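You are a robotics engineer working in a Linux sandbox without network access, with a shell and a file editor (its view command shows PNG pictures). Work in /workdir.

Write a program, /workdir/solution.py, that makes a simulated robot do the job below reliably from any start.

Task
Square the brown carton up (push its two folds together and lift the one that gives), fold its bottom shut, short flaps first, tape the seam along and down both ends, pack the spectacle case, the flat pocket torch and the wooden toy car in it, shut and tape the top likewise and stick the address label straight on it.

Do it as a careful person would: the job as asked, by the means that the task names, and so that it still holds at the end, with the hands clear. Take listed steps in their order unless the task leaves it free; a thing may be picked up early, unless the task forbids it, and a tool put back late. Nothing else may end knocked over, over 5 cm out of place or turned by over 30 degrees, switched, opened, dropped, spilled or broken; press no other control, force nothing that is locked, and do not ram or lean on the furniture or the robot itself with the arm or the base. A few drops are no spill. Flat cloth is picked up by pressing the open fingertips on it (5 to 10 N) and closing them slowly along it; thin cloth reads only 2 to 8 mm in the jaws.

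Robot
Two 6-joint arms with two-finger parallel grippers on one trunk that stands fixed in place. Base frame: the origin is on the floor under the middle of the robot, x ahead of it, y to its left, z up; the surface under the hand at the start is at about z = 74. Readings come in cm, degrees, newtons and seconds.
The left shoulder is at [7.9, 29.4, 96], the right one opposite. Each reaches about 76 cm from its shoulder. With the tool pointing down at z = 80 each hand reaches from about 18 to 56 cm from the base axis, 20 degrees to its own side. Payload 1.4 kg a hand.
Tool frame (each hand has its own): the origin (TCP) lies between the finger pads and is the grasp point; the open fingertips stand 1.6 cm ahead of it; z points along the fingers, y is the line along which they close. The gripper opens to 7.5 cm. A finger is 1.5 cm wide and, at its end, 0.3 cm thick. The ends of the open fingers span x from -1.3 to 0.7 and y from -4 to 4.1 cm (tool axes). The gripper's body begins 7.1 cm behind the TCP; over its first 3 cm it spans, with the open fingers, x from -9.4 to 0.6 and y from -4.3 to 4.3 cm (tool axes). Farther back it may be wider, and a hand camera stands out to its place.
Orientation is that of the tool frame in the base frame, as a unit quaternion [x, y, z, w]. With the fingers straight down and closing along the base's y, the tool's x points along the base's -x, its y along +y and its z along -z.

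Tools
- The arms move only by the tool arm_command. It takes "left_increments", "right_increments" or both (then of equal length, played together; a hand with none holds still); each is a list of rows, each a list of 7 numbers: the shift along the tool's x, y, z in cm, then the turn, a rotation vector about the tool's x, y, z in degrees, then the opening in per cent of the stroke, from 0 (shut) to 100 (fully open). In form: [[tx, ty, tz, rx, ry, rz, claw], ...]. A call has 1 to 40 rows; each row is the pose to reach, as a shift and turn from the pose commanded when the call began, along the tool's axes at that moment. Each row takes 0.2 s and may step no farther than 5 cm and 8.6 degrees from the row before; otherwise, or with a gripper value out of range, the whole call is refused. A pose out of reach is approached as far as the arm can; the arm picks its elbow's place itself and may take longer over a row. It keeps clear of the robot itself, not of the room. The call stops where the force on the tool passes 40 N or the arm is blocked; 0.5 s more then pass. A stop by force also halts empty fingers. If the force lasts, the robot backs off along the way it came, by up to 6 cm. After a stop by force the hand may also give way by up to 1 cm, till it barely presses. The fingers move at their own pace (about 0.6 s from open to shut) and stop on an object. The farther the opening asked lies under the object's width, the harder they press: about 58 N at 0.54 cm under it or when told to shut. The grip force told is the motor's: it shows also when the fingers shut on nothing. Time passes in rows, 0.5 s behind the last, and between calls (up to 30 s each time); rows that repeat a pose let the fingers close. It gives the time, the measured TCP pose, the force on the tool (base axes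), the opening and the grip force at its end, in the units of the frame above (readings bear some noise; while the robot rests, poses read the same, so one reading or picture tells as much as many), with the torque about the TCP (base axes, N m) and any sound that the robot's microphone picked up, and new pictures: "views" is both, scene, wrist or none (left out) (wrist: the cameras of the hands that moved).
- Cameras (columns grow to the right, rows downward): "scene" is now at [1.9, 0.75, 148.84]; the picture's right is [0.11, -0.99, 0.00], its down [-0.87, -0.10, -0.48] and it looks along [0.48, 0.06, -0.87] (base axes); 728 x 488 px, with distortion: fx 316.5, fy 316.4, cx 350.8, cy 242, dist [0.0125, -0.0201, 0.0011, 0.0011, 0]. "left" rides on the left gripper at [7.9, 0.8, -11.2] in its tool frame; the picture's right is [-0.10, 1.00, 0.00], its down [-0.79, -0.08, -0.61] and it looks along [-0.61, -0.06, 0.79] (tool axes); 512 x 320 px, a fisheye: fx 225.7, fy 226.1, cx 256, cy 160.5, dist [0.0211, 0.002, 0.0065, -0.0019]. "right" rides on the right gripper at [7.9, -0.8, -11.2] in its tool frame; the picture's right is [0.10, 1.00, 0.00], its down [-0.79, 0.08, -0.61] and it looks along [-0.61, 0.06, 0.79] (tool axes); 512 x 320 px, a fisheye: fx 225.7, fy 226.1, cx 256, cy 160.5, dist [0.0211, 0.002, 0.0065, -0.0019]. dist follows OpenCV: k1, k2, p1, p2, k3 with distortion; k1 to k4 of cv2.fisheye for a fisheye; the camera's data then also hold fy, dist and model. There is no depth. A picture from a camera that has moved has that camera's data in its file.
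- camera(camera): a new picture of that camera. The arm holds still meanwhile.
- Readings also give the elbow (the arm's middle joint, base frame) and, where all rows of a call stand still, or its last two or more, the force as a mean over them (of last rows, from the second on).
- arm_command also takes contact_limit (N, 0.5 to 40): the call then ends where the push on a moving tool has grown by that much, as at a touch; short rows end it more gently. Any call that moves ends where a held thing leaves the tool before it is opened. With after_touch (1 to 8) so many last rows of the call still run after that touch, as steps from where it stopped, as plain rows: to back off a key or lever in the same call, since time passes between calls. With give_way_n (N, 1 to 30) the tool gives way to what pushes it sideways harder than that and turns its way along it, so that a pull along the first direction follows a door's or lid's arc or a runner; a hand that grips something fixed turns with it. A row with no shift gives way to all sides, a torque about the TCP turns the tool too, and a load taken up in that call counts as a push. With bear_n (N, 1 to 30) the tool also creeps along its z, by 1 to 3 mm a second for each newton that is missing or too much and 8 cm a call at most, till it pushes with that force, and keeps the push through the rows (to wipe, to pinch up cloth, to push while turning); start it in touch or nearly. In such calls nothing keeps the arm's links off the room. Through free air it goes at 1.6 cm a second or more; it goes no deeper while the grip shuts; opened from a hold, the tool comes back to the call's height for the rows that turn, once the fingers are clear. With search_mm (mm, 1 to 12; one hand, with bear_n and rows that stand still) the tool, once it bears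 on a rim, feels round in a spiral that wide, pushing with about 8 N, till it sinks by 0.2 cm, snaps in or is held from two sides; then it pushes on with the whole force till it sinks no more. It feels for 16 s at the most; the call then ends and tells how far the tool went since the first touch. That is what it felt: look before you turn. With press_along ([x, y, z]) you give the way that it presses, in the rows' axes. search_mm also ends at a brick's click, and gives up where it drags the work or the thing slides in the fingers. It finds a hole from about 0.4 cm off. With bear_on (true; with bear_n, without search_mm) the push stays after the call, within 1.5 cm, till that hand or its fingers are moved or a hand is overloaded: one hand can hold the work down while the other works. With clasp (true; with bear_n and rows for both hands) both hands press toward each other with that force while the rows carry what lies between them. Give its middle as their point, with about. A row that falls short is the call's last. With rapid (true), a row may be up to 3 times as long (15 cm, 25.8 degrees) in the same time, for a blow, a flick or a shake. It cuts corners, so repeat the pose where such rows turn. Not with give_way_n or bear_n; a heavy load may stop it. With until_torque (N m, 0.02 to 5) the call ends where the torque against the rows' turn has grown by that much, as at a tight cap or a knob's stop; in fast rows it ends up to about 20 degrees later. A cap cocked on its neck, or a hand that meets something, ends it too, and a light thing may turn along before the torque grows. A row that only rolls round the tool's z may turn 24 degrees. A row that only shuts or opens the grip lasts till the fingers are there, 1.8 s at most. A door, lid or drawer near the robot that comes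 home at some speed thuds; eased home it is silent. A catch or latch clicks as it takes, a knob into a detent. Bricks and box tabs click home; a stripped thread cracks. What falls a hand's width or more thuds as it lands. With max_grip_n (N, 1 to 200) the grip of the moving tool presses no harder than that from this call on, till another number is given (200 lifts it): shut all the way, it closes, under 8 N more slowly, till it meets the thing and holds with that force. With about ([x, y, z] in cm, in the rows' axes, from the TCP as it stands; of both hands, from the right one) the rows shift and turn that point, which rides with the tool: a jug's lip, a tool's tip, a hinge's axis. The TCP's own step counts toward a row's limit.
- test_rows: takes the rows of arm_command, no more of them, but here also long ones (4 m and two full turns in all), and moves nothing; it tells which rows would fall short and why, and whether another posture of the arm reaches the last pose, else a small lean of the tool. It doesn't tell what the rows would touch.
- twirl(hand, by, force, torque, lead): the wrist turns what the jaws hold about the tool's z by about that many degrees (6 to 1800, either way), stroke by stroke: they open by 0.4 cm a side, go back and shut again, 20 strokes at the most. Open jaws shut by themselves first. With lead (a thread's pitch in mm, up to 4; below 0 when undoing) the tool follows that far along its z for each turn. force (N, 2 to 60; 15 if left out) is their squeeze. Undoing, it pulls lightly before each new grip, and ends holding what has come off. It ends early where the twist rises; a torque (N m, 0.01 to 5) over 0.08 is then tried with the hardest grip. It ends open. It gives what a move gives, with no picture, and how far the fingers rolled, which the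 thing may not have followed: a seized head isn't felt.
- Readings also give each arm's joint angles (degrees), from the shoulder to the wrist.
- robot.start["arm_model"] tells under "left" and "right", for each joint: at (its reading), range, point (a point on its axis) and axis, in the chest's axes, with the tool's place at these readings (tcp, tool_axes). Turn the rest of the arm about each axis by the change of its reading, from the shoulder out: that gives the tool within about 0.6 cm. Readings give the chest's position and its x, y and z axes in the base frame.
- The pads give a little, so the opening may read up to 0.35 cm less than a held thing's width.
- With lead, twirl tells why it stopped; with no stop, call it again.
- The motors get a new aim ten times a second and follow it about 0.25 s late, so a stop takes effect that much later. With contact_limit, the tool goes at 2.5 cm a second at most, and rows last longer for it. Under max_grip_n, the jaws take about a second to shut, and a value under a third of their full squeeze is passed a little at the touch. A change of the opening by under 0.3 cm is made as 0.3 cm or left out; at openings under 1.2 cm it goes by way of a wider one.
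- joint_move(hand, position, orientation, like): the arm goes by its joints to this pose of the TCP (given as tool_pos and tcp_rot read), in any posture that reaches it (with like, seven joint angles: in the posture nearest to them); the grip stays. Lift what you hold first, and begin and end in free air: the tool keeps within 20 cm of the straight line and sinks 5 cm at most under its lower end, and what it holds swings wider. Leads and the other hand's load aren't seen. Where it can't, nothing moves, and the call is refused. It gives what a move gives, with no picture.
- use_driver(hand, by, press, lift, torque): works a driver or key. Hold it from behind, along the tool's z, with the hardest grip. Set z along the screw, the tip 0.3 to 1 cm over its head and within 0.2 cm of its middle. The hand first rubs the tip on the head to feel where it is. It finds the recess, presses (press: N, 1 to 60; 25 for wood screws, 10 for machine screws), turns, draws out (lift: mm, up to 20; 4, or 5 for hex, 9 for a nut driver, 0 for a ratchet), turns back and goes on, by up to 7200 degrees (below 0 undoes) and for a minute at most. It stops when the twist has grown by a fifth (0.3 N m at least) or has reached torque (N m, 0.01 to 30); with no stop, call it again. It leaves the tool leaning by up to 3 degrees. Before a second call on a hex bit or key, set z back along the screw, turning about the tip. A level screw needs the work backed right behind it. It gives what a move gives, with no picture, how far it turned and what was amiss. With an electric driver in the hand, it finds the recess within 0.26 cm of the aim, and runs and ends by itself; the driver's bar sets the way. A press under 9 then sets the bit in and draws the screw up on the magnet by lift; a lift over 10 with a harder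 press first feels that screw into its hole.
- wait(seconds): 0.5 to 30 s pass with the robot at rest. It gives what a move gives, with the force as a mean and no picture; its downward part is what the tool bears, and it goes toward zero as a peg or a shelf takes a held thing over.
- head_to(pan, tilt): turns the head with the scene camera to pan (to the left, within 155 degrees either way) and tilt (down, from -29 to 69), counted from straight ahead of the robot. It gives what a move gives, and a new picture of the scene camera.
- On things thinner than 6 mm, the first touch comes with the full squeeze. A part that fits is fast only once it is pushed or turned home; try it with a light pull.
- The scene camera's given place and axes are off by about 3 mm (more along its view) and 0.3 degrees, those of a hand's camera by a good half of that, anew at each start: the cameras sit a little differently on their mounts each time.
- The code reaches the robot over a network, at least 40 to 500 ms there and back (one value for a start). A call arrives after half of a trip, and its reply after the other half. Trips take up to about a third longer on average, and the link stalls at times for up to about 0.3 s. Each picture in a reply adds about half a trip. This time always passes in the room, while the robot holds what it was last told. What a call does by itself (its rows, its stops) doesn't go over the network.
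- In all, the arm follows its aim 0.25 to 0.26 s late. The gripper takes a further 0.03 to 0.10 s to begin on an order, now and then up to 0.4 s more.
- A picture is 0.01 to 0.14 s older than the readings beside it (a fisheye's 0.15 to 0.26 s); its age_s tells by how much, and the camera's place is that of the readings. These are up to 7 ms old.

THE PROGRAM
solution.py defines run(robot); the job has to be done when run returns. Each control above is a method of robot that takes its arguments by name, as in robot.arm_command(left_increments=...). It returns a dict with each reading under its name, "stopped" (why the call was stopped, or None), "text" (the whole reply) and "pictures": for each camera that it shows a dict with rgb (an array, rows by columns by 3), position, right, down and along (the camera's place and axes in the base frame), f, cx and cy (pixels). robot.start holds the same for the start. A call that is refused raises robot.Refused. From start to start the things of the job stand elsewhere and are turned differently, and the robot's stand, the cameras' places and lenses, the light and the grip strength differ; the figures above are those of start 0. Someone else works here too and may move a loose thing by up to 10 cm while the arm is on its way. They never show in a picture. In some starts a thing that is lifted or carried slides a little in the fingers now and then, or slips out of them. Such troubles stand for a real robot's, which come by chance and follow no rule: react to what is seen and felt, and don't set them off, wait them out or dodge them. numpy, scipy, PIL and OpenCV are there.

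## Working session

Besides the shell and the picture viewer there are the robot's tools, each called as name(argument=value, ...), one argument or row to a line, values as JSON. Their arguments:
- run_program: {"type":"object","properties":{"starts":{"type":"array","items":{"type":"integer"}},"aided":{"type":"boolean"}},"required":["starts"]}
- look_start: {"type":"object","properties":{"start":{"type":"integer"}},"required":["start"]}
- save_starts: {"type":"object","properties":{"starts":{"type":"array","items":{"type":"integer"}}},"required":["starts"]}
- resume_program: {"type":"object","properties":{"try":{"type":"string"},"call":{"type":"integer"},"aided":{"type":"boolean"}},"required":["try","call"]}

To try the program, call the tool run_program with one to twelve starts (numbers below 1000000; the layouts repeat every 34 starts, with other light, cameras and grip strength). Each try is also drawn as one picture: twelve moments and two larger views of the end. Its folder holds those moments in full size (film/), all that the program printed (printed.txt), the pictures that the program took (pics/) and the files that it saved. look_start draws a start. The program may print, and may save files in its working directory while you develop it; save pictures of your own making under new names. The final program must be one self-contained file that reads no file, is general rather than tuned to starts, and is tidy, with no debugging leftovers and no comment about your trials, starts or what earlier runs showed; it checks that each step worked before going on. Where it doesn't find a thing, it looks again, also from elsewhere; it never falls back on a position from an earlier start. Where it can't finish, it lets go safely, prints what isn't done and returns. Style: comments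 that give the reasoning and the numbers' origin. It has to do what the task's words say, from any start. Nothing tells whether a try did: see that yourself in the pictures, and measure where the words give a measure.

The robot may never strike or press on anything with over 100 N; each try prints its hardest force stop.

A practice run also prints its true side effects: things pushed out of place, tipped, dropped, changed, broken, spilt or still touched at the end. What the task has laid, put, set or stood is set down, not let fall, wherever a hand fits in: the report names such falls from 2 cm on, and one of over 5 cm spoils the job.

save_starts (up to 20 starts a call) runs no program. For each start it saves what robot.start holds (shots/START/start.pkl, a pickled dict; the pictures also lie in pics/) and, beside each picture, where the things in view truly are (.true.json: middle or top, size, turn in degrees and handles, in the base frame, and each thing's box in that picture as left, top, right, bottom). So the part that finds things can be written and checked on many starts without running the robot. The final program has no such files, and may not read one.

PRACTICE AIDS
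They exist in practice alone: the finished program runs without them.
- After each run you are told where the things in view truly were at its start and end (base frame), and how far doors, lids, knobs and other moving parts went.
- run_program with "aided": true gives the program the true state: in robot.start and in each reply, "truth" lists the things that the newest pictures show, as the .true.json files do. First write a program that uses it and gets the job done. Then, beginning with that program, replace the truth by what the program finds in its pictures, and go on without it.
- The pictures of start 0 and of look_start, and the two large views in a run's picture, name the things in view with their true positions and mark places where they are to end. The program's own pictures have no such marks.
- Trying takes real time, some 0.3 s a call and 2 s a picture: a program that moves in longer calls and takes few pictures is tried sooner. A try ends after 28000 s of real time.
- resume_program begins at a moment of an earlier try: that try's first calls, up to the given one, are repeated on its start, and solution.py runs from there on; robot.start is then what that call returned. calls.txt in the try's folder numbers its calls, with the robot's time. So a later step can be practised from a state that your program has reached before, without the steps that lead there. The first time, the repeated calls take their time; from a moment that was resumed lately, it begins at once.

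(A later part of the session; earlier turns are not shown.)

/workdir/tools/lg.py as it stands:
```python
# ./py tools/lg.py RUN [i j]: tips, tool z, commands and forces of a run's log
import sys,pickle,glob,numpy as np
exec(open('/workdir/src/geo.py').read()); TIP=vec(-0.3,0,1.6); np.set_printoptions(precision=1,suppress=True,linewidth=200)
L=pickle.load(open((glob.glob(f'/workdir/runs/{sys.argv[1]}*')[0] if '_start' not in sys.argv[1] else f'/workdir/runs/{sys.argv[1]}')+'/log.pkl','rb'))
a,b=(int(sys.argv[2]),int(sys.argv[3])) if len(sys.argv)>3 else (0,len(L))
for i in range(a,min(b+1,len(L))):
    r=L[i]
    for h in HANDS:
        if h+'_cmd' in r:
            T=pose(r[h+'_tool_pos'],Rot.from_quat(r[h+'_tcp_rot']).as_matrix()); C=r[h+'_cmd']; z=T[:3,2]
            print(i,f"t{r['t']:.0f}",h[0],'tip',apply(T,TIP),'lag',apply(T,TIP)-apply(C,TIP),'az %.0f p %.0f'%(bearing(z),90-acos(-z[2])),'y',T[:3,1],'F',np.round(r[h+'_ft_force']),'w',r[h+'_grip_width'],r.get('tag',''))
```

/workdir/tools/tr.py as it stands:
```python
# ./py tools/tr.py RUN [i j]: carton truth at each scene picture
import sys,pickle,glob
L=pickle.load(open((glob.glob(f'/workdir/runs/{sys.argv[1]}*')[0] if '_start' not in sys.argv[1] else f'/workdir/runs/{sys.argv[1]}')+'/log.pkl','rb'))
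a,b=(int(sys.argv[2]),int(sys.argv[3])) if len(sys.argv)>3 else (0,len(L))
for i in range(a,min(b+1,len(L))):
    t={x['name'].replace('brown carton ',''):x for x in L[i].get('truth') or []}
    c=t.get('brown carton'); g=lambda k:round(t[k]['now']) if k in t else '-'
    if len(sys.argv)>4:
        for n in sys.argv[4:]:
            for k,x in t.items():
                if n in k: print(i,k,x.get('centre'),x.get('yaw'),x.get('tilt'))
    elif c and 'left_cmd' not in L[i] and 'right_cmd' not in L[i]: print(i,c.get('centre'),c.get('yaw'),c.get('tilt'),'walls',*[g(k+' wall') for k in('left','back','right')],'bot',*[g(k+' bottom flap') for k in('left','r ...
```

```bash
cd /workdir && for s in 1 17; do grep -v "^ *$" runs/078_start$s/printed.txt | cut -c1-230 | tail -9; done; ./py tools/lg.py 078_start1 613 626;  ./py tools/tr.py 078_start1 616 622 label; n=$(grep -o "lay_label #[0-9]*" runs/078_start17/printed.txt | cut -d'#' -f2); ./py tools/lg.py 078_start17 $((n-9)) $((n+20)); ./py tools/tr.py 078_start17 $((n-7)) $((n+20)) label "brown carton" | cut -c1-230; grep -n "LABEL\b\|FEEDER" src/see.py
```

```text
   centre 0.5 0.65 0.2 0.07
   centre 0.5 0.78 0.1 0.07
   end 595 0 ['rip']
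   heard 598 snap
== draw_tape #599 t1302 cpu56
   seen [ 43.4 -18.8  79.4] -49 90 moved [ 0.6 -0.4] err [0.2 0.6 0.2] 1 true shear [] tilt 90
== tape_seam #610 t1328 cpu56
#618 t1350 l [60.1  1.  82.4] e [ 17.1  13.4 -12.9] 53 F [ -3.  -3. -11.] w 0.79 stopped in row 6 (left hand): the force on the tool passed its limit at 40 N (the readings stopped in row 6 (left hand): the force on the tool passed
FAILED Stopped('a move was stopped: stopped in row 6 (left hand): the force on the tool passed its limit at 40 N (the readings are from after the stop); the commanded pose is now the measured one') ['stick_label:2529', 'lay_label:
   seen [ 42.2 -19.6  79.4] -46 90 moved [ 0.5 -0.4] err [-0.7  0.2  0.2] 1 true shear [] tilt 90
== tape_seam #559 t1283 cpu56
   seen [ 42.3 -19.6  79.4] -46 90 moved [0.1 0. ] err [-0.6  0.2  0.2] 1 true shear [88.8] tilt 90
   label 0.0 0.3 -1.8 0.59 0.01 true yaw 0 tilt 2 z[84.5, 86.0]
   label -0.1 0.0 0.8 0.59 0.0 true yaw -1 tilt 2 z[84.5, 86.0]
== lay_label #575 t1308 cpu57
   carton not seen
   carton not seen
FAILED Failed('lost sight of the carton') ['stick_label:2549', 'see_again:1643']
614 t1343 l tip [60.1  5.2 81.6] lag [-0.   0.1  0.1] az 25 p 0 y [-0.  0.  1.] F [-2.  1.  2.] w 4.0 
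615 t1345 l tip [63.6  7.  81.7] lag [-0.1  0.1  0.1] az 26 p -0 y [-0.  0.  1.] F [-3.  2.  2.] w 4.0 
616 t1346 l tip [63.6  6.9 81.4] lag [-0.   0.1 -0.2] az 26 p -0 y [-0.  0.  1.] F [-3.  2.  0.] w 0.33 
617 t1348 l tip [64.7  7.1 84. ] lag [ 0.1 -0.2 -4.5] az 22 p 5 y [ 0.1 -0.   1. ] F [  8.  -4. -21.] w 0.33 
618 t1350 l tip [61.7  0.9 82. ] lag [ 17.9  14.6 -12.8] az 5 p 15 y [ 0.3 -0.1  1. ] F [ -3.  -3. -11.] w 0.79 
616 address label [66.5, 7.7, 81.5] -64.0 0
616 label feeder [68.9, 8.9, 77.7] -64.0 0
617 address label [67.7, 8.0, 82.8] -67.0 8
617 label feeder [69.6, 9.1, 78.8] -67.0 8
618 address label [64.3, 3.2, 81.9] -45.0 0
618 label feeder [66.1, 5.0, 77.8] -45.0 0
619 address label [64.3, 3.1, 81.8] -45.0 0
619 label feeder [66.1, 5.0, 77.7] -45.0 0
566 t1295 l tip [50.9 27.3 88.4] lag [-0.1 -0.1 -0.1] az -37 p 10 y [-0.1  0.1 -1. ] F [-1.  1. -1.] w 0.03 
567 t1300 l tip [ 42.1 -14.5  94.4] lag [-0.2 -0.1 -0.4] az -46 p 20 y [-0.2  0.3 -0.9] F [ 0. -1. -2.] w 0.03 
569 t1302 l tip [ 42.5 -14.3  89.1] lag [-0.  -0.  -0.1] az -46 p 20 y [-0.2  0.3 -0.9] F [1. 0. 1.] w 0.03 
570 t1303 l tip [ 42.4 -14.4  86. ] lag [0.  0.  0.1] az -46 p 20 y [-0.2  0.2 -0.9] F [-1.  1.  1.] w 0.03 
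572 t1305 l tip [ 42.3 -14.4  88.5] lag [-0.1 -0.  -0.2] az -46 p 20 y [-0.2  0.2 -0.9] F [ 3. -2. -3.] w 0.03 
573 t1306 l tip [ 42.1 -14.6  88.8] lag [-0.   0.  -0.2] az -45 p 20 y [-0.2  0.2 -0.9] F [ 1. -1. -2.] w 0.03 
574 t1308 l tip [ 42.  -14.7  86. ] lag [-0.1 -0.  -0. ] az -45 p 20 y [-0.2  0.2 -0.9] F [-1.  3.  2.] w 0.03 
576 t1312 r tip [ 47.3 -19.6  89.9] lag [0.  0.1 0.1] az -59 p 80 y [-0.5  0.9 -0.2] F [1. 0. 1.] w 0.0 
577 t1314 r tip [ 47.3 -19.5  86.2] lag [0.  0.1 0. ] az -59 p 80 y [-0.5  0.9 -0.2] F [0. 1. 1.] w 0.0 
578 t1314 r tip [ 47.3 -19.6  86. ] lag [0.  0.1 0. ] az -59 p 80 y [-0.5  0.9 -0.2] F [0. 1. 0.] w 0.0 
579 t1316 r tip [ 47.2 -19.5  85.7] lag [-0.1  0.1 -0.1] az -61 p 80 y [-0.5  0.9 -0.2] F [0. 0. 1.] w 0.0 
580 t1316 r tip [ 47.2 -19.6  85.4] lag [-0.1  0.1 -0.1] az -60 p 80 y [-0.5  0.9 -0.2] F [0. 1. 0.] w 0.0 
581 t1317 r tip [ 47.2 -19.6  85.2] lag [-0.1  0.1 -0. ] az -60 p 80 y [-0.5  0.9 -0.2] F [0. 1. 1.] w 0.0 
582 t1318 r tip [ 47.1 -19.6  84.9] lag [-0.2  0.1 -0.1] az -61 p 80 y [-0.5  0.9 -0.2] F [1. 0. 0.] w 0.0 
583 t1319 r tip [ 47.1 -19.6  84.7] lag [-0.2  0.1 -0. ] az -61 p 80 y [-0.5  0.9 -0.2] F [0. 1. 3.] w 0.0 
584 t1320 r tip [ 47.1 -19.6  84.6] lag [-0.2  0.   0.2] az -61 p 80 y [-0.5  0.9 -0.2] F [-3. -1.  2.] w 0.0 
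585 t1321 r tip [ 47.1 -19.6  84.6] lag [-0.2  0.1  0.4] az -62 p 80 y [-0.5  0.9 -0.2] F [0. 2. 7.] w 0.0 
586 t1322 l tip [ 42.  -14.7  86. ] lag [-0.1 -0.1  0. ] az -45 p 20 y [-0.2  0.2 -0.9] F [ 0. -0.  1.] w 1.22 
587 t1325 l tip [37.1 -9.6 91. ] lag [-0.1 -0.   0. ] az -45 p 19 y [-0.2  0.2 -0.9] F [ 2. -2. -1.] w 1.22 
588 t1332 l tip [  9.5  54.5 102.4] lag [0.1 0.1 0. ] az 83 p 80 y [-1.   0.1  0. ] F [-0.  1.  0.] w 1.22 
590 t1342 r tip [ 48.1 -20.2  84.5] lag [-0.2  0.6  0.3] az -58 p 81 y [-0.5  0.9 -0.2] F [-4.  2.  6.] w 0.0 
591 t1344 r tip [ 48.4 -20.6  90.2] lag [ 0.1  0.2 -0. ] az -59 p 80 y [-0.5  0.9 -0.2] F [-2. -1. -1.] w 0.0 
592 t1348 r tip [  9.1 -54.5 102.2] lag [-0.3 -0.1 -0.2] az -85 p 80 y [ 1.   0.1 -0. ] F [ 0. -2.  1.] w 0.0 
568 address label [44.8, -16.9, 91.2] -138.0 35
568 label feeder [56.1, 23.6, 77.7] -127.0 0
568 brown carton [48.8, -14.1, 79.2] -47.0 90
569 address label [45.5, -17.0, 86.8] -137.0 25
569 label feeder [56.1, 23.6, 77.7] -127.0 0
569 brown carton [48.8, -14.1, 79.2] -47.0 90
570 address label [45.6, -17.3, 85.2] -137.0 2
570 label feeder [56.1, 23.6, 77.7] -127.0 0
570 brown carton [48.8, -14.1, 79.2] -47.0 90
571 address label [45.6, -17.3, 85.2] -137.0 2
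571 label feeder [56.1, 23.6, 77.7] -127.0 0
571 brown carton [48.8, -14.1, 79.2] -47.0 90
572 address label [45.4, -16.9, 86.4] -137.0 38
572 label feeder [56.1, 23.6, 77.7] -127.0 0
572 brown carton [48.3, -13.4, 79.2] -46.0 90
573 address label [45.2, -16.9, 86.6] -136.0 44
573 label feeder [56.1, 23.6, 77.7] -127.0 0
573 brown carton [48.0, -13.2, 79.3] -45.0 90
574 address label [45.5, -17.4, 85.3] -136.0 2
574 label feeder [56.1, 23.6, 77.7] -127.0 0
574 brown carton [48.0, -13.2, 79.2] -45.0 90
575 address label [45.5, -17.4, 85.3] -136.0 2
575 label feeder [56.1, 23.6, 77.7] -127.0 0
575 brown carton [48.0, -13.2, 79.2] -45.0 90
576 address label [45.5, -17.4, 85.3] -136.0 2
576 label feeder [56.1, 23.6, 77.7] -127.0 0
576 brown carton [48.0, -13.2, 79.2] -45.0 90
577 address label [45.5, -17.4, 85.3] -136.0 2
577 label feeder [56.1, 23.6, 77.7] -127.0 0
577 brown carton [48.0, -13.2, 79.2] -45.0 90
578 address label [45.5, -17.4, 85.3] -136.0 2
578 label feeder [56.1, 23.6, 77.7] -127.0 0
578 brown carton [48.0, -13.2, 79.2] -45.0 90
579 address label [45.5, -17.4, 85.3] -136.0 2
579 label feeder [56.1, 23.6, 77.7] -127.0 0
579 brown carton [48.0, -13.2, 79.2] -45.0 90
580 address label [45.5, -17.4, 85.2] -136.0 2
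580 label feeder [56.1, 23.6, 77.7] -127.0 0
580 brown carton [48.0, -13.2, 79.2] -45.0 90
581 address label [45.5, -17.4, 85.2] -136.0 2
581 label feeder [56.1, 23.6, 77.7] -127.0 0
581 brown carton [48.0, -13.2, 79.2] -45.0 90
582 address label [45.5, -17.4, 85.2] -136.0 2
582 label feeder [56.1, 23.6, 77.7] -127.0 0
582 brown carton [48.0, -13.2, 79.2] -45.0 90
583 address label [45.4, -17.5, 85.2] -136.0 2
583 label feeder [56.1, 23.6, 77.7] -127.0 0
583 brown carton [48.0, -13.3, 79.3] -45.0 90
584 address label [45.4, -17.5, 85.2] -136.0 2
584 label feeder [56.1, 23.6, 77.7] -127.0 0
584 brown carton [48.0, -13.2, 79.2] -45.0 90
585 address label [45.4, -17.5, 85.2] -136.0 2
585 label feeder [56.1, 23.6, 77.7] -127.0 0
585 brown carton [48.0, -13.2, 79.2] -45.0 90
586 address label [45.4, -17.4, 84.9] -135.0 0
586 label feeder [56.1, 23.6, 77.7] -127.0 0
586 brown carton [47.9, -13.2, 79.2] -45.0 90
587 address label [45.4, -17.4, 84.6] -135.0 0
587 label feeder [56.1, 23.6, 77.7] -127.0 0
587 brown carton [47.9, -13.2, 79.2] -45.0 90
588 address label [45.4, -17.4, 84.6] -135.0 0
588 brown carton [47.9, -13.2, 79.2] -45.0 90
589 address label [39.2, -15.0, 84.6] -142.0 0
589 label feeder [56.1, 23.6, 77.7] -127.0 0
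589 brown carton [42.3, -11.1, 79.2] -51.0 90
590 address label [48.1, -16.6, 84.6] 170.0 0
590 brown carton [53.0, -16.3, 79.2] -99.0 90
591 address label [48.1, -16.6, 84.6] 170.0 0
591 brown carton [53.0, -16.3, 79.2] -99.0 90
592 address label [48.1, -16.6, 84.6] 170.0 0
592 brown carton [53.0, -16.3, 79.2] -99.0 90
593 address label [48.1, -16.6, 84.6] 170.0 0
593 brown carton [53.0, -16.3, 79.2] -99.0 90
594 address label [48.1, -16.6, 84.6] 170.0 0
594 brown carton [53.0, -16.3, 79.2] -99.0 90
595 address label [48.1, -16.6, 84.6] 170.0 0
595 brown carton [53.0, -16.3, 79.2] -99.0 90
203:LABEL, FEEDER = (11.4, 7.6), (11.8, 12.0, 7.5)
207:    return [prism(T, oblong(*LABEL), 0, 0)]
211:    return [Block(label @ pose([2.6, 0, -FEEDER[2] / 2]), FEEDER), Block(label, (*LABEL, 0.2))]
215:    z = TABLE + FEEDER[2]
222:            return [prism(T @ pose([-4.7, 0, 0]), oblong(*LABEL), FEEDER[2], FEEDER[2])]
225:            return T @ pose([-4.7, 0, FEEDER[2]])
```

```bash
cd /workdir && cat src/steps2.py; sed -n 95,131p src/see.py
```

```text
# ---------------------------------------------------------------- loose things
HOVER = 4.5  # the finger ends then pass 2 cm over the tallest of the goods


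def good_grip(end, lean, along=0.0, side=0.0):
    """The hand across a thing's width, leaning toward one end, with the finger ends 1.1 cm over the table."""
    R = rot(X, side) @ frame(vec(end * sin(lean), 0, -cos(lean)), x=-end * X)
    return pose([-end * along, 0, 1.1 + 1.6 * cos(lean) + 0.6 * sin(abs(lean)) + 2 * sin(abs(side))], R)


def gun_grip(lean, along, flip, side=0.0):
    """The hand on the gun's handle, leaning toward the roller. With flip -1 the camera is on the roller's side."""
    return pose([along, HANDLE_Y, -0.3 + sin(abs(side))], rot(X, side) @ frame(vec(sin(lean), 0, -cos(lean)), y=flip * Y))


# Only with this grip, near the roll and with the camera forward, does the wrist reach all along the seam.
TAPING_GRIP = gun_grip(20, -19.5, -1)


def come_down(T):
    return [shifted(T, HOVER * Z), T]


def take(job, name, plan, widths, force):
    """Picks a thing up and gives the hand and its grip, which plan(place) chooses.

    The hand's own camera has the last word, as the thing may have been moved and the hand is not quite where it reads.
    """
    fresh = False
    for _ in range(6):
        place = job.places[name]
        hand, grip = plan(place)
        job.opening[hand] = OPEN
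        job.travel(hand, come_down(place @ grip)[0])
        if not job.find(name, job.look(hand)) and not fresh:
            job.search(name)
            fresh = True
            continue
        fresh = False
        if differ(job.places[name] @ grip, place @ grip, 2.5, 15):
            continue
        over, goal = come_down(job.places[name] @ grip)
        job.settle({hand: over}, turn=True)
        job.move(hand, job.ahead(hand, goal), step=1.2)
        job.settle({hand: goal}, 0.4)
        job.jaws(hand, 0, max_grip_n=force)
        if widths[0] < job.width(hand) < widths[1]:
            job.remove(name)
            job.load[hand] = filled(KINDS[name].blocks(inv(grip) @ pose(0 * Z)))
            return hand, grip
        let_go(job, hand)
    raise Failed("cannot get hold of the " + name)


def let_go(job, hand, opening=OPEN, rise=HOVER + 1):
    job.jaws(hand, opening, max_grip_n=200)
    job.load[hand] = job.load[hand][:0]
    job.move(hand, shifted(job.aim[hand], rise * Z))


def set_down(job, name, hand, grip, place):
    over, goal = come_down(place @ grip)
    job.travel(hand, over, step=3, turn=6)
    job.move(hand, shifted(goal, 1.2 * Z), step=1.5)
    job.move(hand, shifted(job.ahead(hand, goal), -0.1 * Z), step=0.6, hold=1)
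    let_go(job, hand)
    job.put(name, place)
    job.park(hand)


def again_if_lost(step):
    """Repeats a step with a loose thing if that slipped out of the fingers, once it is found again."""
    def repeated(job, name, *args):
        for left in range(3, -1, -1):
            try:
                return step(job, name, *args)
            except Stopped as stop:
                holding = [hand for hand in HANDS if len(job.load[hand])]
                if not left or holding and "left the tool" not in str(stop):
                    raise
                for hand in holding:
                    let_go(job, hand, rise=2)
                job.search(name)
    return repeated


def good_grips(job, name, place, hand, upright=False):
    """The grips with which a hand can take a good there, the best first, each with its score."""
    found = []
    choices = [(0, 6), [0], [0]] if upright else [(0, 15, 30, 42, 50), np.linspace(0, GOODS[name][1][0] / 2 - 2, 3), (0, -12, 12)]
    for end, lean, along, side in itertools.product((1, -1), *choices):
        grip, cost = good_grip(end, lean, along, side), 0.015 * lean + 0.3 * along + 0.08 * abs(side)
        score = min(2.0, job.rate(hand, come_down(place @ grip), OPEN, [name], floor=-3)) - cost
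        if score > -4:
            found.append(Plan(score, hand, grip))
    return sorted(found, key=lambda plan: -plan.score)


def take_good(job, name, plan):
    width = GOODS[name][1][1]
    # The car's body is 1.7 cm narrower than its wheels.
    hand, grip = take(job, name, plan, (width - 2.3, width + 0.7), 35)
    job.move(hand, shifted(job.aim[hand], HOVER * Z), step=1.5)
    return hand, grip


def out_of_the_way(job, name, place):
    """How far a thing at this place is from the room that the work needs."""
    spheres = filled(KINDS[name].blocks(place))
    free = room(spheres, [bench_room(job)])
    return min(free, apart(spheres, job.reserved) - 1) if len(job.reserved) and free > -9 else free


def lies_clear(job, name, place):
    """The gun's handle may jut out over the table's edge, for the gun rests on its roll."""
    blocks = KINDS[name].blocks(place)
    return job.inside_edge(corners(blocks[0])) > 1.5 and room(filled(blocks), job.others(name)) > 2


def moving_plan(job, name, wanted):
    """The hand, the grip and the nearest free spot that is wanted(place) for one of the goods."""
    start, best = job.places[name], Plan(-99.0, None, None)
    spots = [lying(*spot) for spot in itertools.product(range(22, 62, 3), range(-9, 52, 3), range(0, 360, 30))]
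    suits = lru_cache(None)(lambda i: lies_clear(job, name, spots[i]) and wanted(spots[i]))
    for score, hand, grip in sorted((plan for hand in HANDS for plan in good_grips(job, name, start, hand)[:6]),
                                    key=lambda plan: -plan.score):
        if score > best.score + 0.5:
            plan = job.choose(hand, lambda i: solve(hand, spots[i] @ grip)[1] > 3 and suits(i) and come_down(spots[i] @ grip),
                              [range(len(spots))], cost=lambda i: 0.015 * math.dist(spots[i][:2, 3], start[:2, 3]),
                              enough=2.0, opening=OPEN, skip=[name], mates=job.shapes(other(hand), [PARKED[other(hand)]] * 2))
            if min(score, plan.score) > best.score:
                best = Plan(min(score, plan.score), (hand, grip), spots[plan.choice[0]])
    return best


@again_if_lost
def move_good(job, name, wanted):
    """If something is moved meanwhile, the chosen spot may be taken, and the good goes back where it was."""
    spots = {}

    def plan(place):
        found = feasible(moving_plan(job, name, wanted), "move the " + name, -4)
        spots.update(old=place, new=found.way)
        job.park(other(found.choice[0]))
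        return found.choice

    hand, grip = take_good(job, name, plan)
    job.travel(hand, come_down(spots["new"] @ grip)[0], step=3, turn=6)
    quiet = job.review(job.look())
    set_down(job, name, hand, grip, spots["new" if quiet else "old"])
    job.search(*[name] if quiet else [good for good in GOODS if good in job.places])


def gun_at(x, y, yaw):
    """The lying gun whose handle is gripped at (x, y)."""
    return lying(x, y, yaw) @ pose([19.5, -HANDLE_Y, GUN_HALF])


def take_gun(job, plan):
    def noted(place):
        job.gun_spot = place
        return "right", plan(place)

    grip = take(job, "tape gun", noted, (1.6, 3.0), 200)[1]
    if job.gun_home is None:
        job.gun_home = job.gun_spot
    job.move("right", shifted(job.aim["right"], (HOVER + 1) * Z), step=1.5)
    return grip


@again_if_lost
def move_gun(job, name, goals):
    """Lays the gun at the first of the goals that the hand reaches well, with a grip that suits both places.

    Where the handle lies across the arm's reach, the hand has to lean sideways; the jaws then turn the gun with them.
    """
    plans = []

    def plan(place):
        def way(i, lean, along, flip, first, last):
            return come_down(place @ gun_grip(lean, along, flip, first)) + come_down(goals[i] @ gun_grip(lean, along, flip, last))

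        def cost(i, lean, along, flip, first, last):
            return 0.1 * i + 0.01 * abs(lean - 20) - 0.15 * (along + 21) + 0.06 * (abs(first) + abs(last))

        choices = [range(len(goals)), range(-10, 51, 10), (-21, -24, -26), (1, -1), (0, -9, 9, -18, 18, -28), (0, -8, 8)]
        plans.append(feasible(job.choose("right", way, choices, cost, enough=1.5, opening=OPEN, skip=[name]), "move the tape gun", -2.5))
        return gun_grip(*plans[-1].choice[1:5])

    take_gun(job, plan)
    i, lean, along, flip, _, last = plans[-1].choice
    set_down(job, name, "right", gun_grip(lean, along, flip, last), goals[i])


def gun_ready(job):
    """The spot nearest to the gun, out of the way, where it can be taken with the taping grip."""
    start = (job.places["tape gun"] @ TAPING_GRIP)[:2, 3]

    def way(*place):
        gun = gun_at(*place)
        good = solve("right", gun @ TAPING_GRIP)[1] > 4 and lies_clear(job, "tape gun", gun)
        good = good and out_of_the_way(job, "tape gun", gun) > 1.5
        return good and come_down(gun @ TAPING_GRIP) + come_down(gun @ gun_grip(30, -21, 1))

    return job.choose("right", way, [range(20, 50, 2), range(-78, -44, 2), range(-20, 91, 10)], enough=2.0, opening=OPEN,
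                      cost=lambda x, y, yaw: 0.02 * math.dist((x, y), start) + 0.005 * abs(yaw), skip=["tape gun"])


def ready_gun(job):
    """Moves the gun out of the way and within reach of the taping grip, unless it lies so."""
    gun = job.places["tape gun"]
    if out_of_the_way(job, "tape gun", gun) < 0 or job.rate("right", come_down(gun @ TAPING_GRIP), OPEN, ["tape gun"]) < 0.6:
        spot = gun_at(*feasible(gun_ready(job), "lay the tape gun ready").choice)
        move_gun(job, "tape gun", [spot])


def make_room(job):
    """Moves aside the loose things that are in the way. Tells whether there were any."""
    names = [name for name in LOOSE if name in job.places and out_of_the_way(job, name, job.places[name]) < 0]
    for name in sorted(names, key=lambda n: -job.places[n][1, 3]):
        if name in GOODS:
            move_good(job, name, lambda place: out_of_the_way(job, name, place) > 2.5)
        else:
            ready_gun(job)
    return bool(names)


def return_gun(job):
    """Lays the gun back where it was, or as near to that as the hand reaches."""
    home, middle = job.gun_home, apply(job.gun_home, GUN_MIDDLE)
    nearer = unit((BASE["right"] - middle) * vec(1, 1, 0))
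    for tries, leeway in enumerate((2, 3.2, 3.6, 4.2)):
        job.search("tape gun")
        if not differ(job.places["tape gun"] @ pose(GUN_MIDDLE), home @ pose(GUN_MIDDLE), leeway, 5.5 * leeway):
            return
        if tries < 3:
            move_gun(job, "tape gun", [shifted(turned(home, Z, turn, middle), by * nearer)
                                       for by in (0, 1.2, 2.4) for turn in (0, -8, -16)])
    raise Failed("the tape gun is not back in its place")
        start = np.asarray(max(starts, key=lambda p: score[self.draw(solids(*p)) > 0].sum()), float)
        window = cv2.boundingRect(grown(self.draw(solids(*start)), 25).astype(np.uint8))
        x, y, w, h = window
        if not w:
            return start, 0.0, 1.0
        zoom = 3 if w * h < 12000 else 2
        fine = cv2.resize(score[y:y + h, x:x + w], None, fx=zoom, fy=zoom)

        def loss(p):
            inside = self.draw(solids(*p), window, zoom)
            return 5 * np.sum(((p - start) / spread) ** 2) - cv2.mean(fine, inside)[0] * cv2.countNonZero(inside) / zoom**2

        best = start
        for size in (1, -0.5, 0.25):
            simplex = np.vstack([best, best + np.diag(spread * size)])
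            options = dict(initial_simplex=simplex, xatol=0.05, fatol=0.5, maxfev=70 * len(start))
            best = minimize(loss, best, method="Nelder-Mead", options=options).x
        inside = fine[self.draw(solids(*best), window, zoom) > 0]
        return (best, np.mean(inside > 0.5), np.mean(inside < -0.5)) if len(inside) else (start, 0.0, 1.0)

    def search(self, score, solids, seeds, yaws, least, long=False):
        """The pose on the table of a thing whose solids(pose) lie round one of the seeds, or None.

        A hand is tilted by some degrees against its reading. To its camera the table then seems tilted, which would
        misplace a long thing by 3 cm if it were not fitted too.
        """
        def seen(x, y, yaw, *tilt):
            T = lying(x, y, yaw)
            return solids(pose(self.tcp, from_rotvec([*tilt, 0])) @ shifted(T, -self.tcp) if tilt else T)

        count = 5 if long and self.fisheye else 3
        for p in seeds:
            found, share, against = self.fit(score, seen, [(p[0], p[1], yaw, 0, 0)[:count] for yaw in yaws], (2, 2, 12, 3, 3)[:count])
            if share > least and against < max(0.12, 0.25 * share):
                return lying(*found[:3])
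        return None
```

```bash
cd /workdir; wc -l src/*.py | tail -60; cat src/arms.py
```

```text
   323 src/arms.py
    38 src/base0.py
   133 src/dbg.py
   135 src/dev.py
    22 src/e1.py
    39 src/e10.py
    50 src/e11.py
    48 src/e12.py
    58 src/e13.py
    36 src/e14.py
    45 src/e15.py
    53 src/e16.py
    57 src/e17.py
    50 src/e18.py
    47 src/e19.py
    12 src/e2.py
    54 src/e20.py
    38 src/e21.py
    47 src/e22.py
    64 src/e23.py
    59 src/e24.py
    49 src/e25.py
    40 src/e26.py
    29 src/e3.py
     4 src/e30.py
     8 src/e31.py
     5 src/e32.py
     5 src/e33.py
     6 src/e34.py
    25 src/e35.py
    20 src/e4.py
     7 src/e40.py
     9 src/e41.py
    34 src/e42.py
     3 src/e43.py
     8 src/e44.py
     4 src/e45.py
     3 src/e46.py
    12 src/e47.py
    26 src/e5.py
    29 src/e6.py
    17 src/e7.py
    21 src/e8.py
    30 src/e9.py
   234 src/geo.py
   176 src/model.py
   260 src/see.py
   156 src/steps1.py
   241 src/steps2.py
   469 src/steps3.py
   409 src/steps4.py
   175 src/steps5.py
   109 src/steps6.py
    34 src/x.py
  4065 total


# ---------------------------------------------------------------- moving
class Failed(Exception):
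    """A step did not work and the job cannot go on."""


class Stopped(Failed):
    """A move ended early: the hand met something, or lost what it held."""


class Missed(Failed):
    """A thing was not where the hand went for it."""


def differ(A, B, shift, turn):
    """Whether two poses are more than so many centimetres or degrees apart."""
    return max(np.divide(gap(A, B), (shift, turn))) > 1


def other(hand):
    return HANDS[hand == "left"]


def tip_at(p, R):
    """The tool pose that has the finger ends at p."""
    return pose(p - R @ TIP, R)


def pointing(p, pitch, azimuth, roll=0):
    """Finger ends at p, pointing down by pitch. With no roll the jaws are level and the camera is below."""
    z = heading(azimuth) * cos(pitch) - Z * sin(pitch)
    return tip_at(p, frame(z, y=heading(azimuth + 90)) @ rot(Z, roll))


def drawn_back(T, by):
    return T @ pose([0, 0, -by])


def steps(A, B, step, turn):
    d, a = gap(A, B)
    return max(1, int(np.ceil(max(d / step, a / turn) - 1e-6)))


Plan = namedtuple("Plan", "score choice way")


def strictly(free):
    """A lack of room counts fourfold where the robot itself would stop short."""
    return min(free, 4 * free)


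def feasible(plan, what, least=-1.0):
    """The balls round the hand are generous, so a plan may cut into them a little."""
    if plan.score < least:
        raise Failed("found no way to " + what)
    return plan


class Arms:
    """Turns poses in the base frame into rows, and keeps track of what was commanded."""

    def __init__(self, robot):
        self.robot, self.heard = robot, []
        self.note(robot.start)
        self.aim = {h: self.at(h) for h in HANDS}
        self.opening = {h: self.width(h) for h in HANDS}
        self.load = {h: np.zeros((0, 4)) for h in HANDS}  # balls round a held thing, in the tool frame
        self.blocks, self.walls = {}, []  # what stands in the room, by name, and the carton's own walls and flaps
        self.missed = []  # poses in which the jaws have just failed to get hold
        self.random = np.random.default_rng(0)

    def note(self, reply):
        if "left_tool_pos" in reply:
            self.now = reply
        self.heard += reply.get("text", "").partition("heard:")[2].split("\n")[0].replace(",", " ").split()
        return reply

    def call(self, name, **args):
        return self.note(getattr(self.robot, name)(**args))

    def at(self, hand):
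        return pose(self.now[hand + "_tool_pos"], Rot.from_quat(self.now[hand + "_tcp_rot"]).as_matrix())

    def tip(self, hand):
        return apply(self.at(hand), TIP)

    def width(self, hand):
        return self.now[hand + "_grip_width"]

    def force(self, hand):
        return vec(*self.now[hand + "_ft_force"])

    def play(self, paths, **options):
        """One row for each pose."""
        count = max(map(len, paths.values()))
        paths = {h: p + p[-1:] * (count - len(p)) for h, p in paths.items()}
        for i in range(0, count, 40):
            for h, path in paths.items():
                moves = [inv(self.aim[h]) @ T for T in path[i:i + 40]]
                claw = float(np.clip(self.opening[h] / 0.075, 0, 100))
                options[h + "_increments"] = [[*M[:3, 3].tolist(), *rotvec(M[:3, :3]).tolist(), claw] for M in moves]
            reply = self.call("arm_command", **options)
            for h, path in paths.items():
                short = reply["stopped"] or h + " hand out of reach" in reply["text"]
                self.aim[h] = self.at(h) if short else path[i:i + 40][-1]
            if "left the tool" in str(reply["stopped"]) and all(self.opening[h] > 2 for h in paths):
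                # Jaws that are not shut have only brushed something.
                row = i + int(re.search(r"row (\d+)", reply["stopped"])[1]) - 1
                return self.glide(**{h: path[row:] for h, path in paths.items()})
            if reply["stopped"]:
                raise Stopped("a move was stopped: %s" % reply["stopped"])

    def glide(self, left=(), right=(), step=2.5, turn=7, hold=0, **options):
        """Straight moves through the given poses, both hands in step."""
        ways = {h: list(w) for h, w in zip(HANDS, (left, right)) if len(w)}
        paths, last = {h: [] for h in ways}, dict(self.aim)
        for i in range(max(map(len, ways.values()))):
            goals = {h: w[min(i, len(w) - 1)] for h, w in ways.items()}
            n = max(steps(last[h], T, step, turn) for h, T in goals.items())
            for h, T in goals.items():
                paths[h] += [blend(last[h], T, (k + 1) / n) for k in range(n)]
            last = goals
        self.play({h: p + p[-1:] * hold for h, p in paths.items()}, **options)

    def move(self, hand, *way, **options):
        self.glide(**{hand: way}, **options)

    def jaws(self, hand, opening, **options):
        self.opening[hand] = opening
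        self.play({hand: [self.aim[hand]] * 3}, **options)

    def ahead(self, hand, T):
        """The command that brings the hand to T if it lags as it does now."""
        return T @ inv(self.at(hand)) @ self.aim[hand]

    def settle(self, goals, within=0.25, axes=(1, 1, 1), turn=False):
        """Makes up for the soft joints' lag till the readings are at the goals. Gives the lag by hand."""
        if turn:
            self.glide(**{h: [self.ahead(h, T)] for h, T in goals.items()})
        for _ in range(2):
            errors = {h: (T[:3, 3] - self.at(h)[:3, 3]) * axes for h, T in goals.items()}
            if max(np.linalg.norm(e) for e in errors.values()) < within:
                break
            self.glide(**{h: [shifted(self.aim[h], np.clip(e, -1.5, 1.5))] for h, e in errors.items()})
        return {h: self.aim[h][:3, 3] - T[:3, 3] for h, T in goals.items()}

    def feel(self, hands, way, force=5.0, step=0.3, farthest=3.0):
        """Edges the hands on till each meets something. Gives where their finger ends then read.

        The hands must have come that way already, so that the joints' friction is in the first reading. Steps are
        short since an upright hand is as stiff as 30 N a centimetre.
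        """
        before = {h: self.force(h) @ way for h in hands}
        going = list(hands)
        for _ in range(int(farthest / step)):
            self.glide(**{h: [shifted(self.aim[h], step * way)] for h in going})
            going = [h for h in going if before[h] - self.force(h) @ way < force]
            if not going:
                break
        return {h: self.tip(h) for h in hands}

    def press(self, hand, T, force):
        """Pushes with the finger ends at T, and puts the push right by its reading. Along the fingers the hand is so stiff
        that an error of a few millimetres would drive them into the card."""
        goal, free, push = self.ahead(hand, T), self.force(hand), 0.6 * force
        for _ in range(3):
            self.move(hand, loaded(hand, goal, (push, apply(T, TIP))), step=1, hold=2)
            if (self.tip(hand) - apply(T, TIP)) @ unit(force) > 1.5:
                raise Stopped("there is nothing to press on")
            push = push + 0.8 * (force + self.force(hand) - free)

    def body(self, hand):
        """Balls round an arm where it is now."""
        return self.shape(hand, solve(hand, self.at(hand))[0])

    def shape(self, hand, q, opening=None):
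        """Balls round an arm and what it holds."""
        b = balls(hand, q, self.opening[hand] if opening is None else opening)
        load = self.load[hand]
        if len(load):
            b = np.vstack([np.column_stack([apply(chain(hand, q)[0], load[:, :3]), load[:, 3]]), b])
        return b

    def shapes(self, hand, way, opening=None):
        return [self.shape(hand, solve(hand, T)[0], w) for T, w in zip(way, np.broadcast_to(opening, len(way)))]

    def clearances(self, hand, q, mate):
        """The room between an arm and each thing that it could run into."""
        b = self.shape(hand, q)
        return vec(*[room(b, blocks) for blocks in (*self.blocks.values(), self.walls)],
                   (b[:, 2] - b[:, 3]).min() - TABLE, own_room(hand, b), between(b, mate))

    def route(self, hand, goal, keep=3.0):
        """Joint angles along a free way to a pose: straight if possible, else by two random trees."""
        mate = self.body(other(hand))
        ends = [np.clip(solve(hand, T)[0], Q_LO + 0.5, Q_HI - 0.5) for T in (self.aim[hand], goal)]
        tight = [self.clearances(hand, q, mate) for q in ends]
        places = [chain(hand, q)[0][:3, 3] for q in ends]

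        def free(q):
            # Less room has to do close to an end that has less itself.
            p = chain(hand, q)[0][:3, 3]
            need = np.minimum(*[c - 0.9 / keep + 0.15 * np.linalg.norm(p - e) for c, e in zip(tight, places)])
            return all(self.clearances(hand, q, mate) > np.minimum(keep, need))

        def joined(a, b):
            n = int(np.abs((b - a) * vec(1, 1, 0.8, 0.5, 0.5, 0.4)).max() / 2) + 1
            return all(free(a + (b - a) * k / n) for k in sorted(range(1, n + 1), key=lambda k: -(k & -k)))

        if joined(*ends):
            return ends
        trees = [[(q, None)] for q in ends]
        for tree, T in zip(trees, (self.aim[hand], goal)):
            # From a tight spot, the way out is mostly upward or backward.
            for q, margin in (solve(hand, shifted(drawn_back(T, back), up * Z)) for back in (0, 6) for up in (5, 14)):
                if margin > 0 and joined(tree[0][0], q):
                    tree.append((q, tree[0]))
        lo = np.maximum(np.minimum(*ends) - 50, vec(-100, -60, -70, -80, -75, -112))
        hi = np.minimum(np.maximum(*ends) + 50, vec(100, 80, 80, 84, 75, 112))
        for k in range(1200):
            mine, theirs = trees[k % 2], trees[1 - k % 2]
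            target = theirs[k // 2][0] if k < 2 * len(theirs) and k < 10 else self.random.uniform(lo, hi)
            near = min(mine, key=lambda node: np.linalg.norm(node[0] - target))
            q = near[0] + (target - near[0]) * min(1, 35 / np.linalg.norm(target - near[0]))
            if not joined(near[0], q):
                continue
            mine.append((q, near))
            meet = min(theirs, key=lambda node: np.linalg.norm(node[0] - q))
            if joined(q, meet[0]):
                halves = [[], []]
                for half, node in zip(halves, (mine[-1], meet) if k % 2 == 0 else (meet, mine[-1])):
                    while node:
                        half.append(node[0])
                        node = node[1]
                way = halves[0][::-1] + halves[1]
                for _ in range(40):
                    i, j = sorted(self.random.choice(len(way) - 1, 2))
                    a, b = (way[n] + (way[n + 1] - way[n]) * self.random.uniform() for n in (i, j))
                    if i < j and joined(a, b):
                        way[i + 1:j + 1] = [a, b]
                return way
        if keep > 1:
            return self.route(hand, goal, keep / 2)
        raise Failed("found no free way for the %s arm" % hand)

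    def travel(self, hand, goal, step=4.0, turn=8.0):
        """A move through free air, round whatever is known to stand there."""
        for _ in range(3):
            self.play({hand: self.rows_to(hand, goal, step, turn)})
            # No friction or load drags a hand this far: the robot has cut a move short, and its aim is not the one noted here.
            if not differ(self.at(hand), goal, *((4.5, 13) if len(self.load[hand]) else (1.1, 5))):
                return
            self.aim[hand] = self.at(hand)
        raise Failed("the %s arm does not get through" % hand)

    def rows_to(self, hand, goal, step, turn):
        way = self.route(hand, goal)
        fine = [chain(hand, a + (b - a) * t)[0] for a, b in zip(way, way[1:])
                for t in np.linspace(0, 1, int(np.abs(b - a).max() * 1.5) + 2)[1:]][:-1] + [goal]
        path, last = [], self.aim[hand]
        for T, after in zip(fine, fine[1:] + [None]):
            if after is None or steps(last, after, step, turn) > 1:
                n = steps(last, T, step, turn)
                path += [blend(last, T, (k + 1) / n) for k in range(n)]
                last = T
        return path

    def rate(self, hand, way, opening=None, skip=(), work=None, mates=None, floor=-99.0):
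        """The least room along a way, in cm; 5 degrees to a joint's limit count as 1 cm.

        For each pose, opening may give the jaws' width, work the blocks that the finger ends work on,
        and mates the other arm's balls.
        """
        blocks = [k for name, ks in self.blocks.items() if name not in skip for k in ks]
        solved, held = [], len(self.load[hand])
        worst = 99.0 if all(differ(T, bad, 1.5, 10) for T in way for bad in self.missed) else -0.5
        for T in way:
            q, margin = solve(hand, T)
            worst = min(worst, strictly(margin / 5))
            if worst <= floor:
                return worst
            solved.append(q)
        for i, (q, width) in enumerate(zip(solved, np.broadcast_to(opening, len(way)))):
            b = self.shape(hand, q, width)
            # The finger ends are meant to touch; what lies behind them may come close, if it must.
            rest = np.delete(b[held:], FINGER_ENDS, 0)
            near = min(room(rest, work[i] if work else ()), (rest[:, 2] - rest[:, 3]).min() - TABLE)
            worst = min(worst, room(b, blocks), strictly(own_room(hand, b)), 2.5 * near)
            if mates:
                worst = min(worst, strictly(between(b, mates[i])))
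            if worst <= floor:
                break
        return worst

    def choose(self, hand, make, choices, cost=None, enough=3.0, **rating):
        """Of the ways that make() gives for the choices (if any), the one with the most room, less its cost."""
        best = Plan(-99.0, None, None)
        priced = [(cost(*choice) if cost else 0, choice) for choice in itertools.product(*choices)]
        for price, choice in sorted(priced, key=lambda entry: entry[0]):
            way = make(*choice) if enough - price > best.score else None
            if way:
                score = min(enough, self.rate(hand, way, floor=best.score + price, **rating)) - price
                if score > best.score:
                    best = Plan(score, choice, way)
        return best

    def choose_both(self, make, choices, **options):
        """Ways that the two hands can go at the same time; choices and ways are given by hand."""
        alone = {h: self.choose(h, partial(make, h), choices, **options) for h in HANDS}
        best = Plan(-99.0, None, None)
        if min(plan.score for plan in alone.values()) <= best.score:
            return best
        for first in HANDS:
            score, choice, way = alone[first]
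            second = other(first)
            mates = self.shapes(first, way, options.get("opening"))
            mate = self.choose(second, partial(make, second), choices, mates=mates, **options)
            if min(score, mate.score) > best.score:
                best = Plan(min(score, mate.score), {first: choice, second: mate.choice}, {first: way, second: mate.way})
            if best.score >= min(plan.score for plan in alone.values()):
                break
        return best
```

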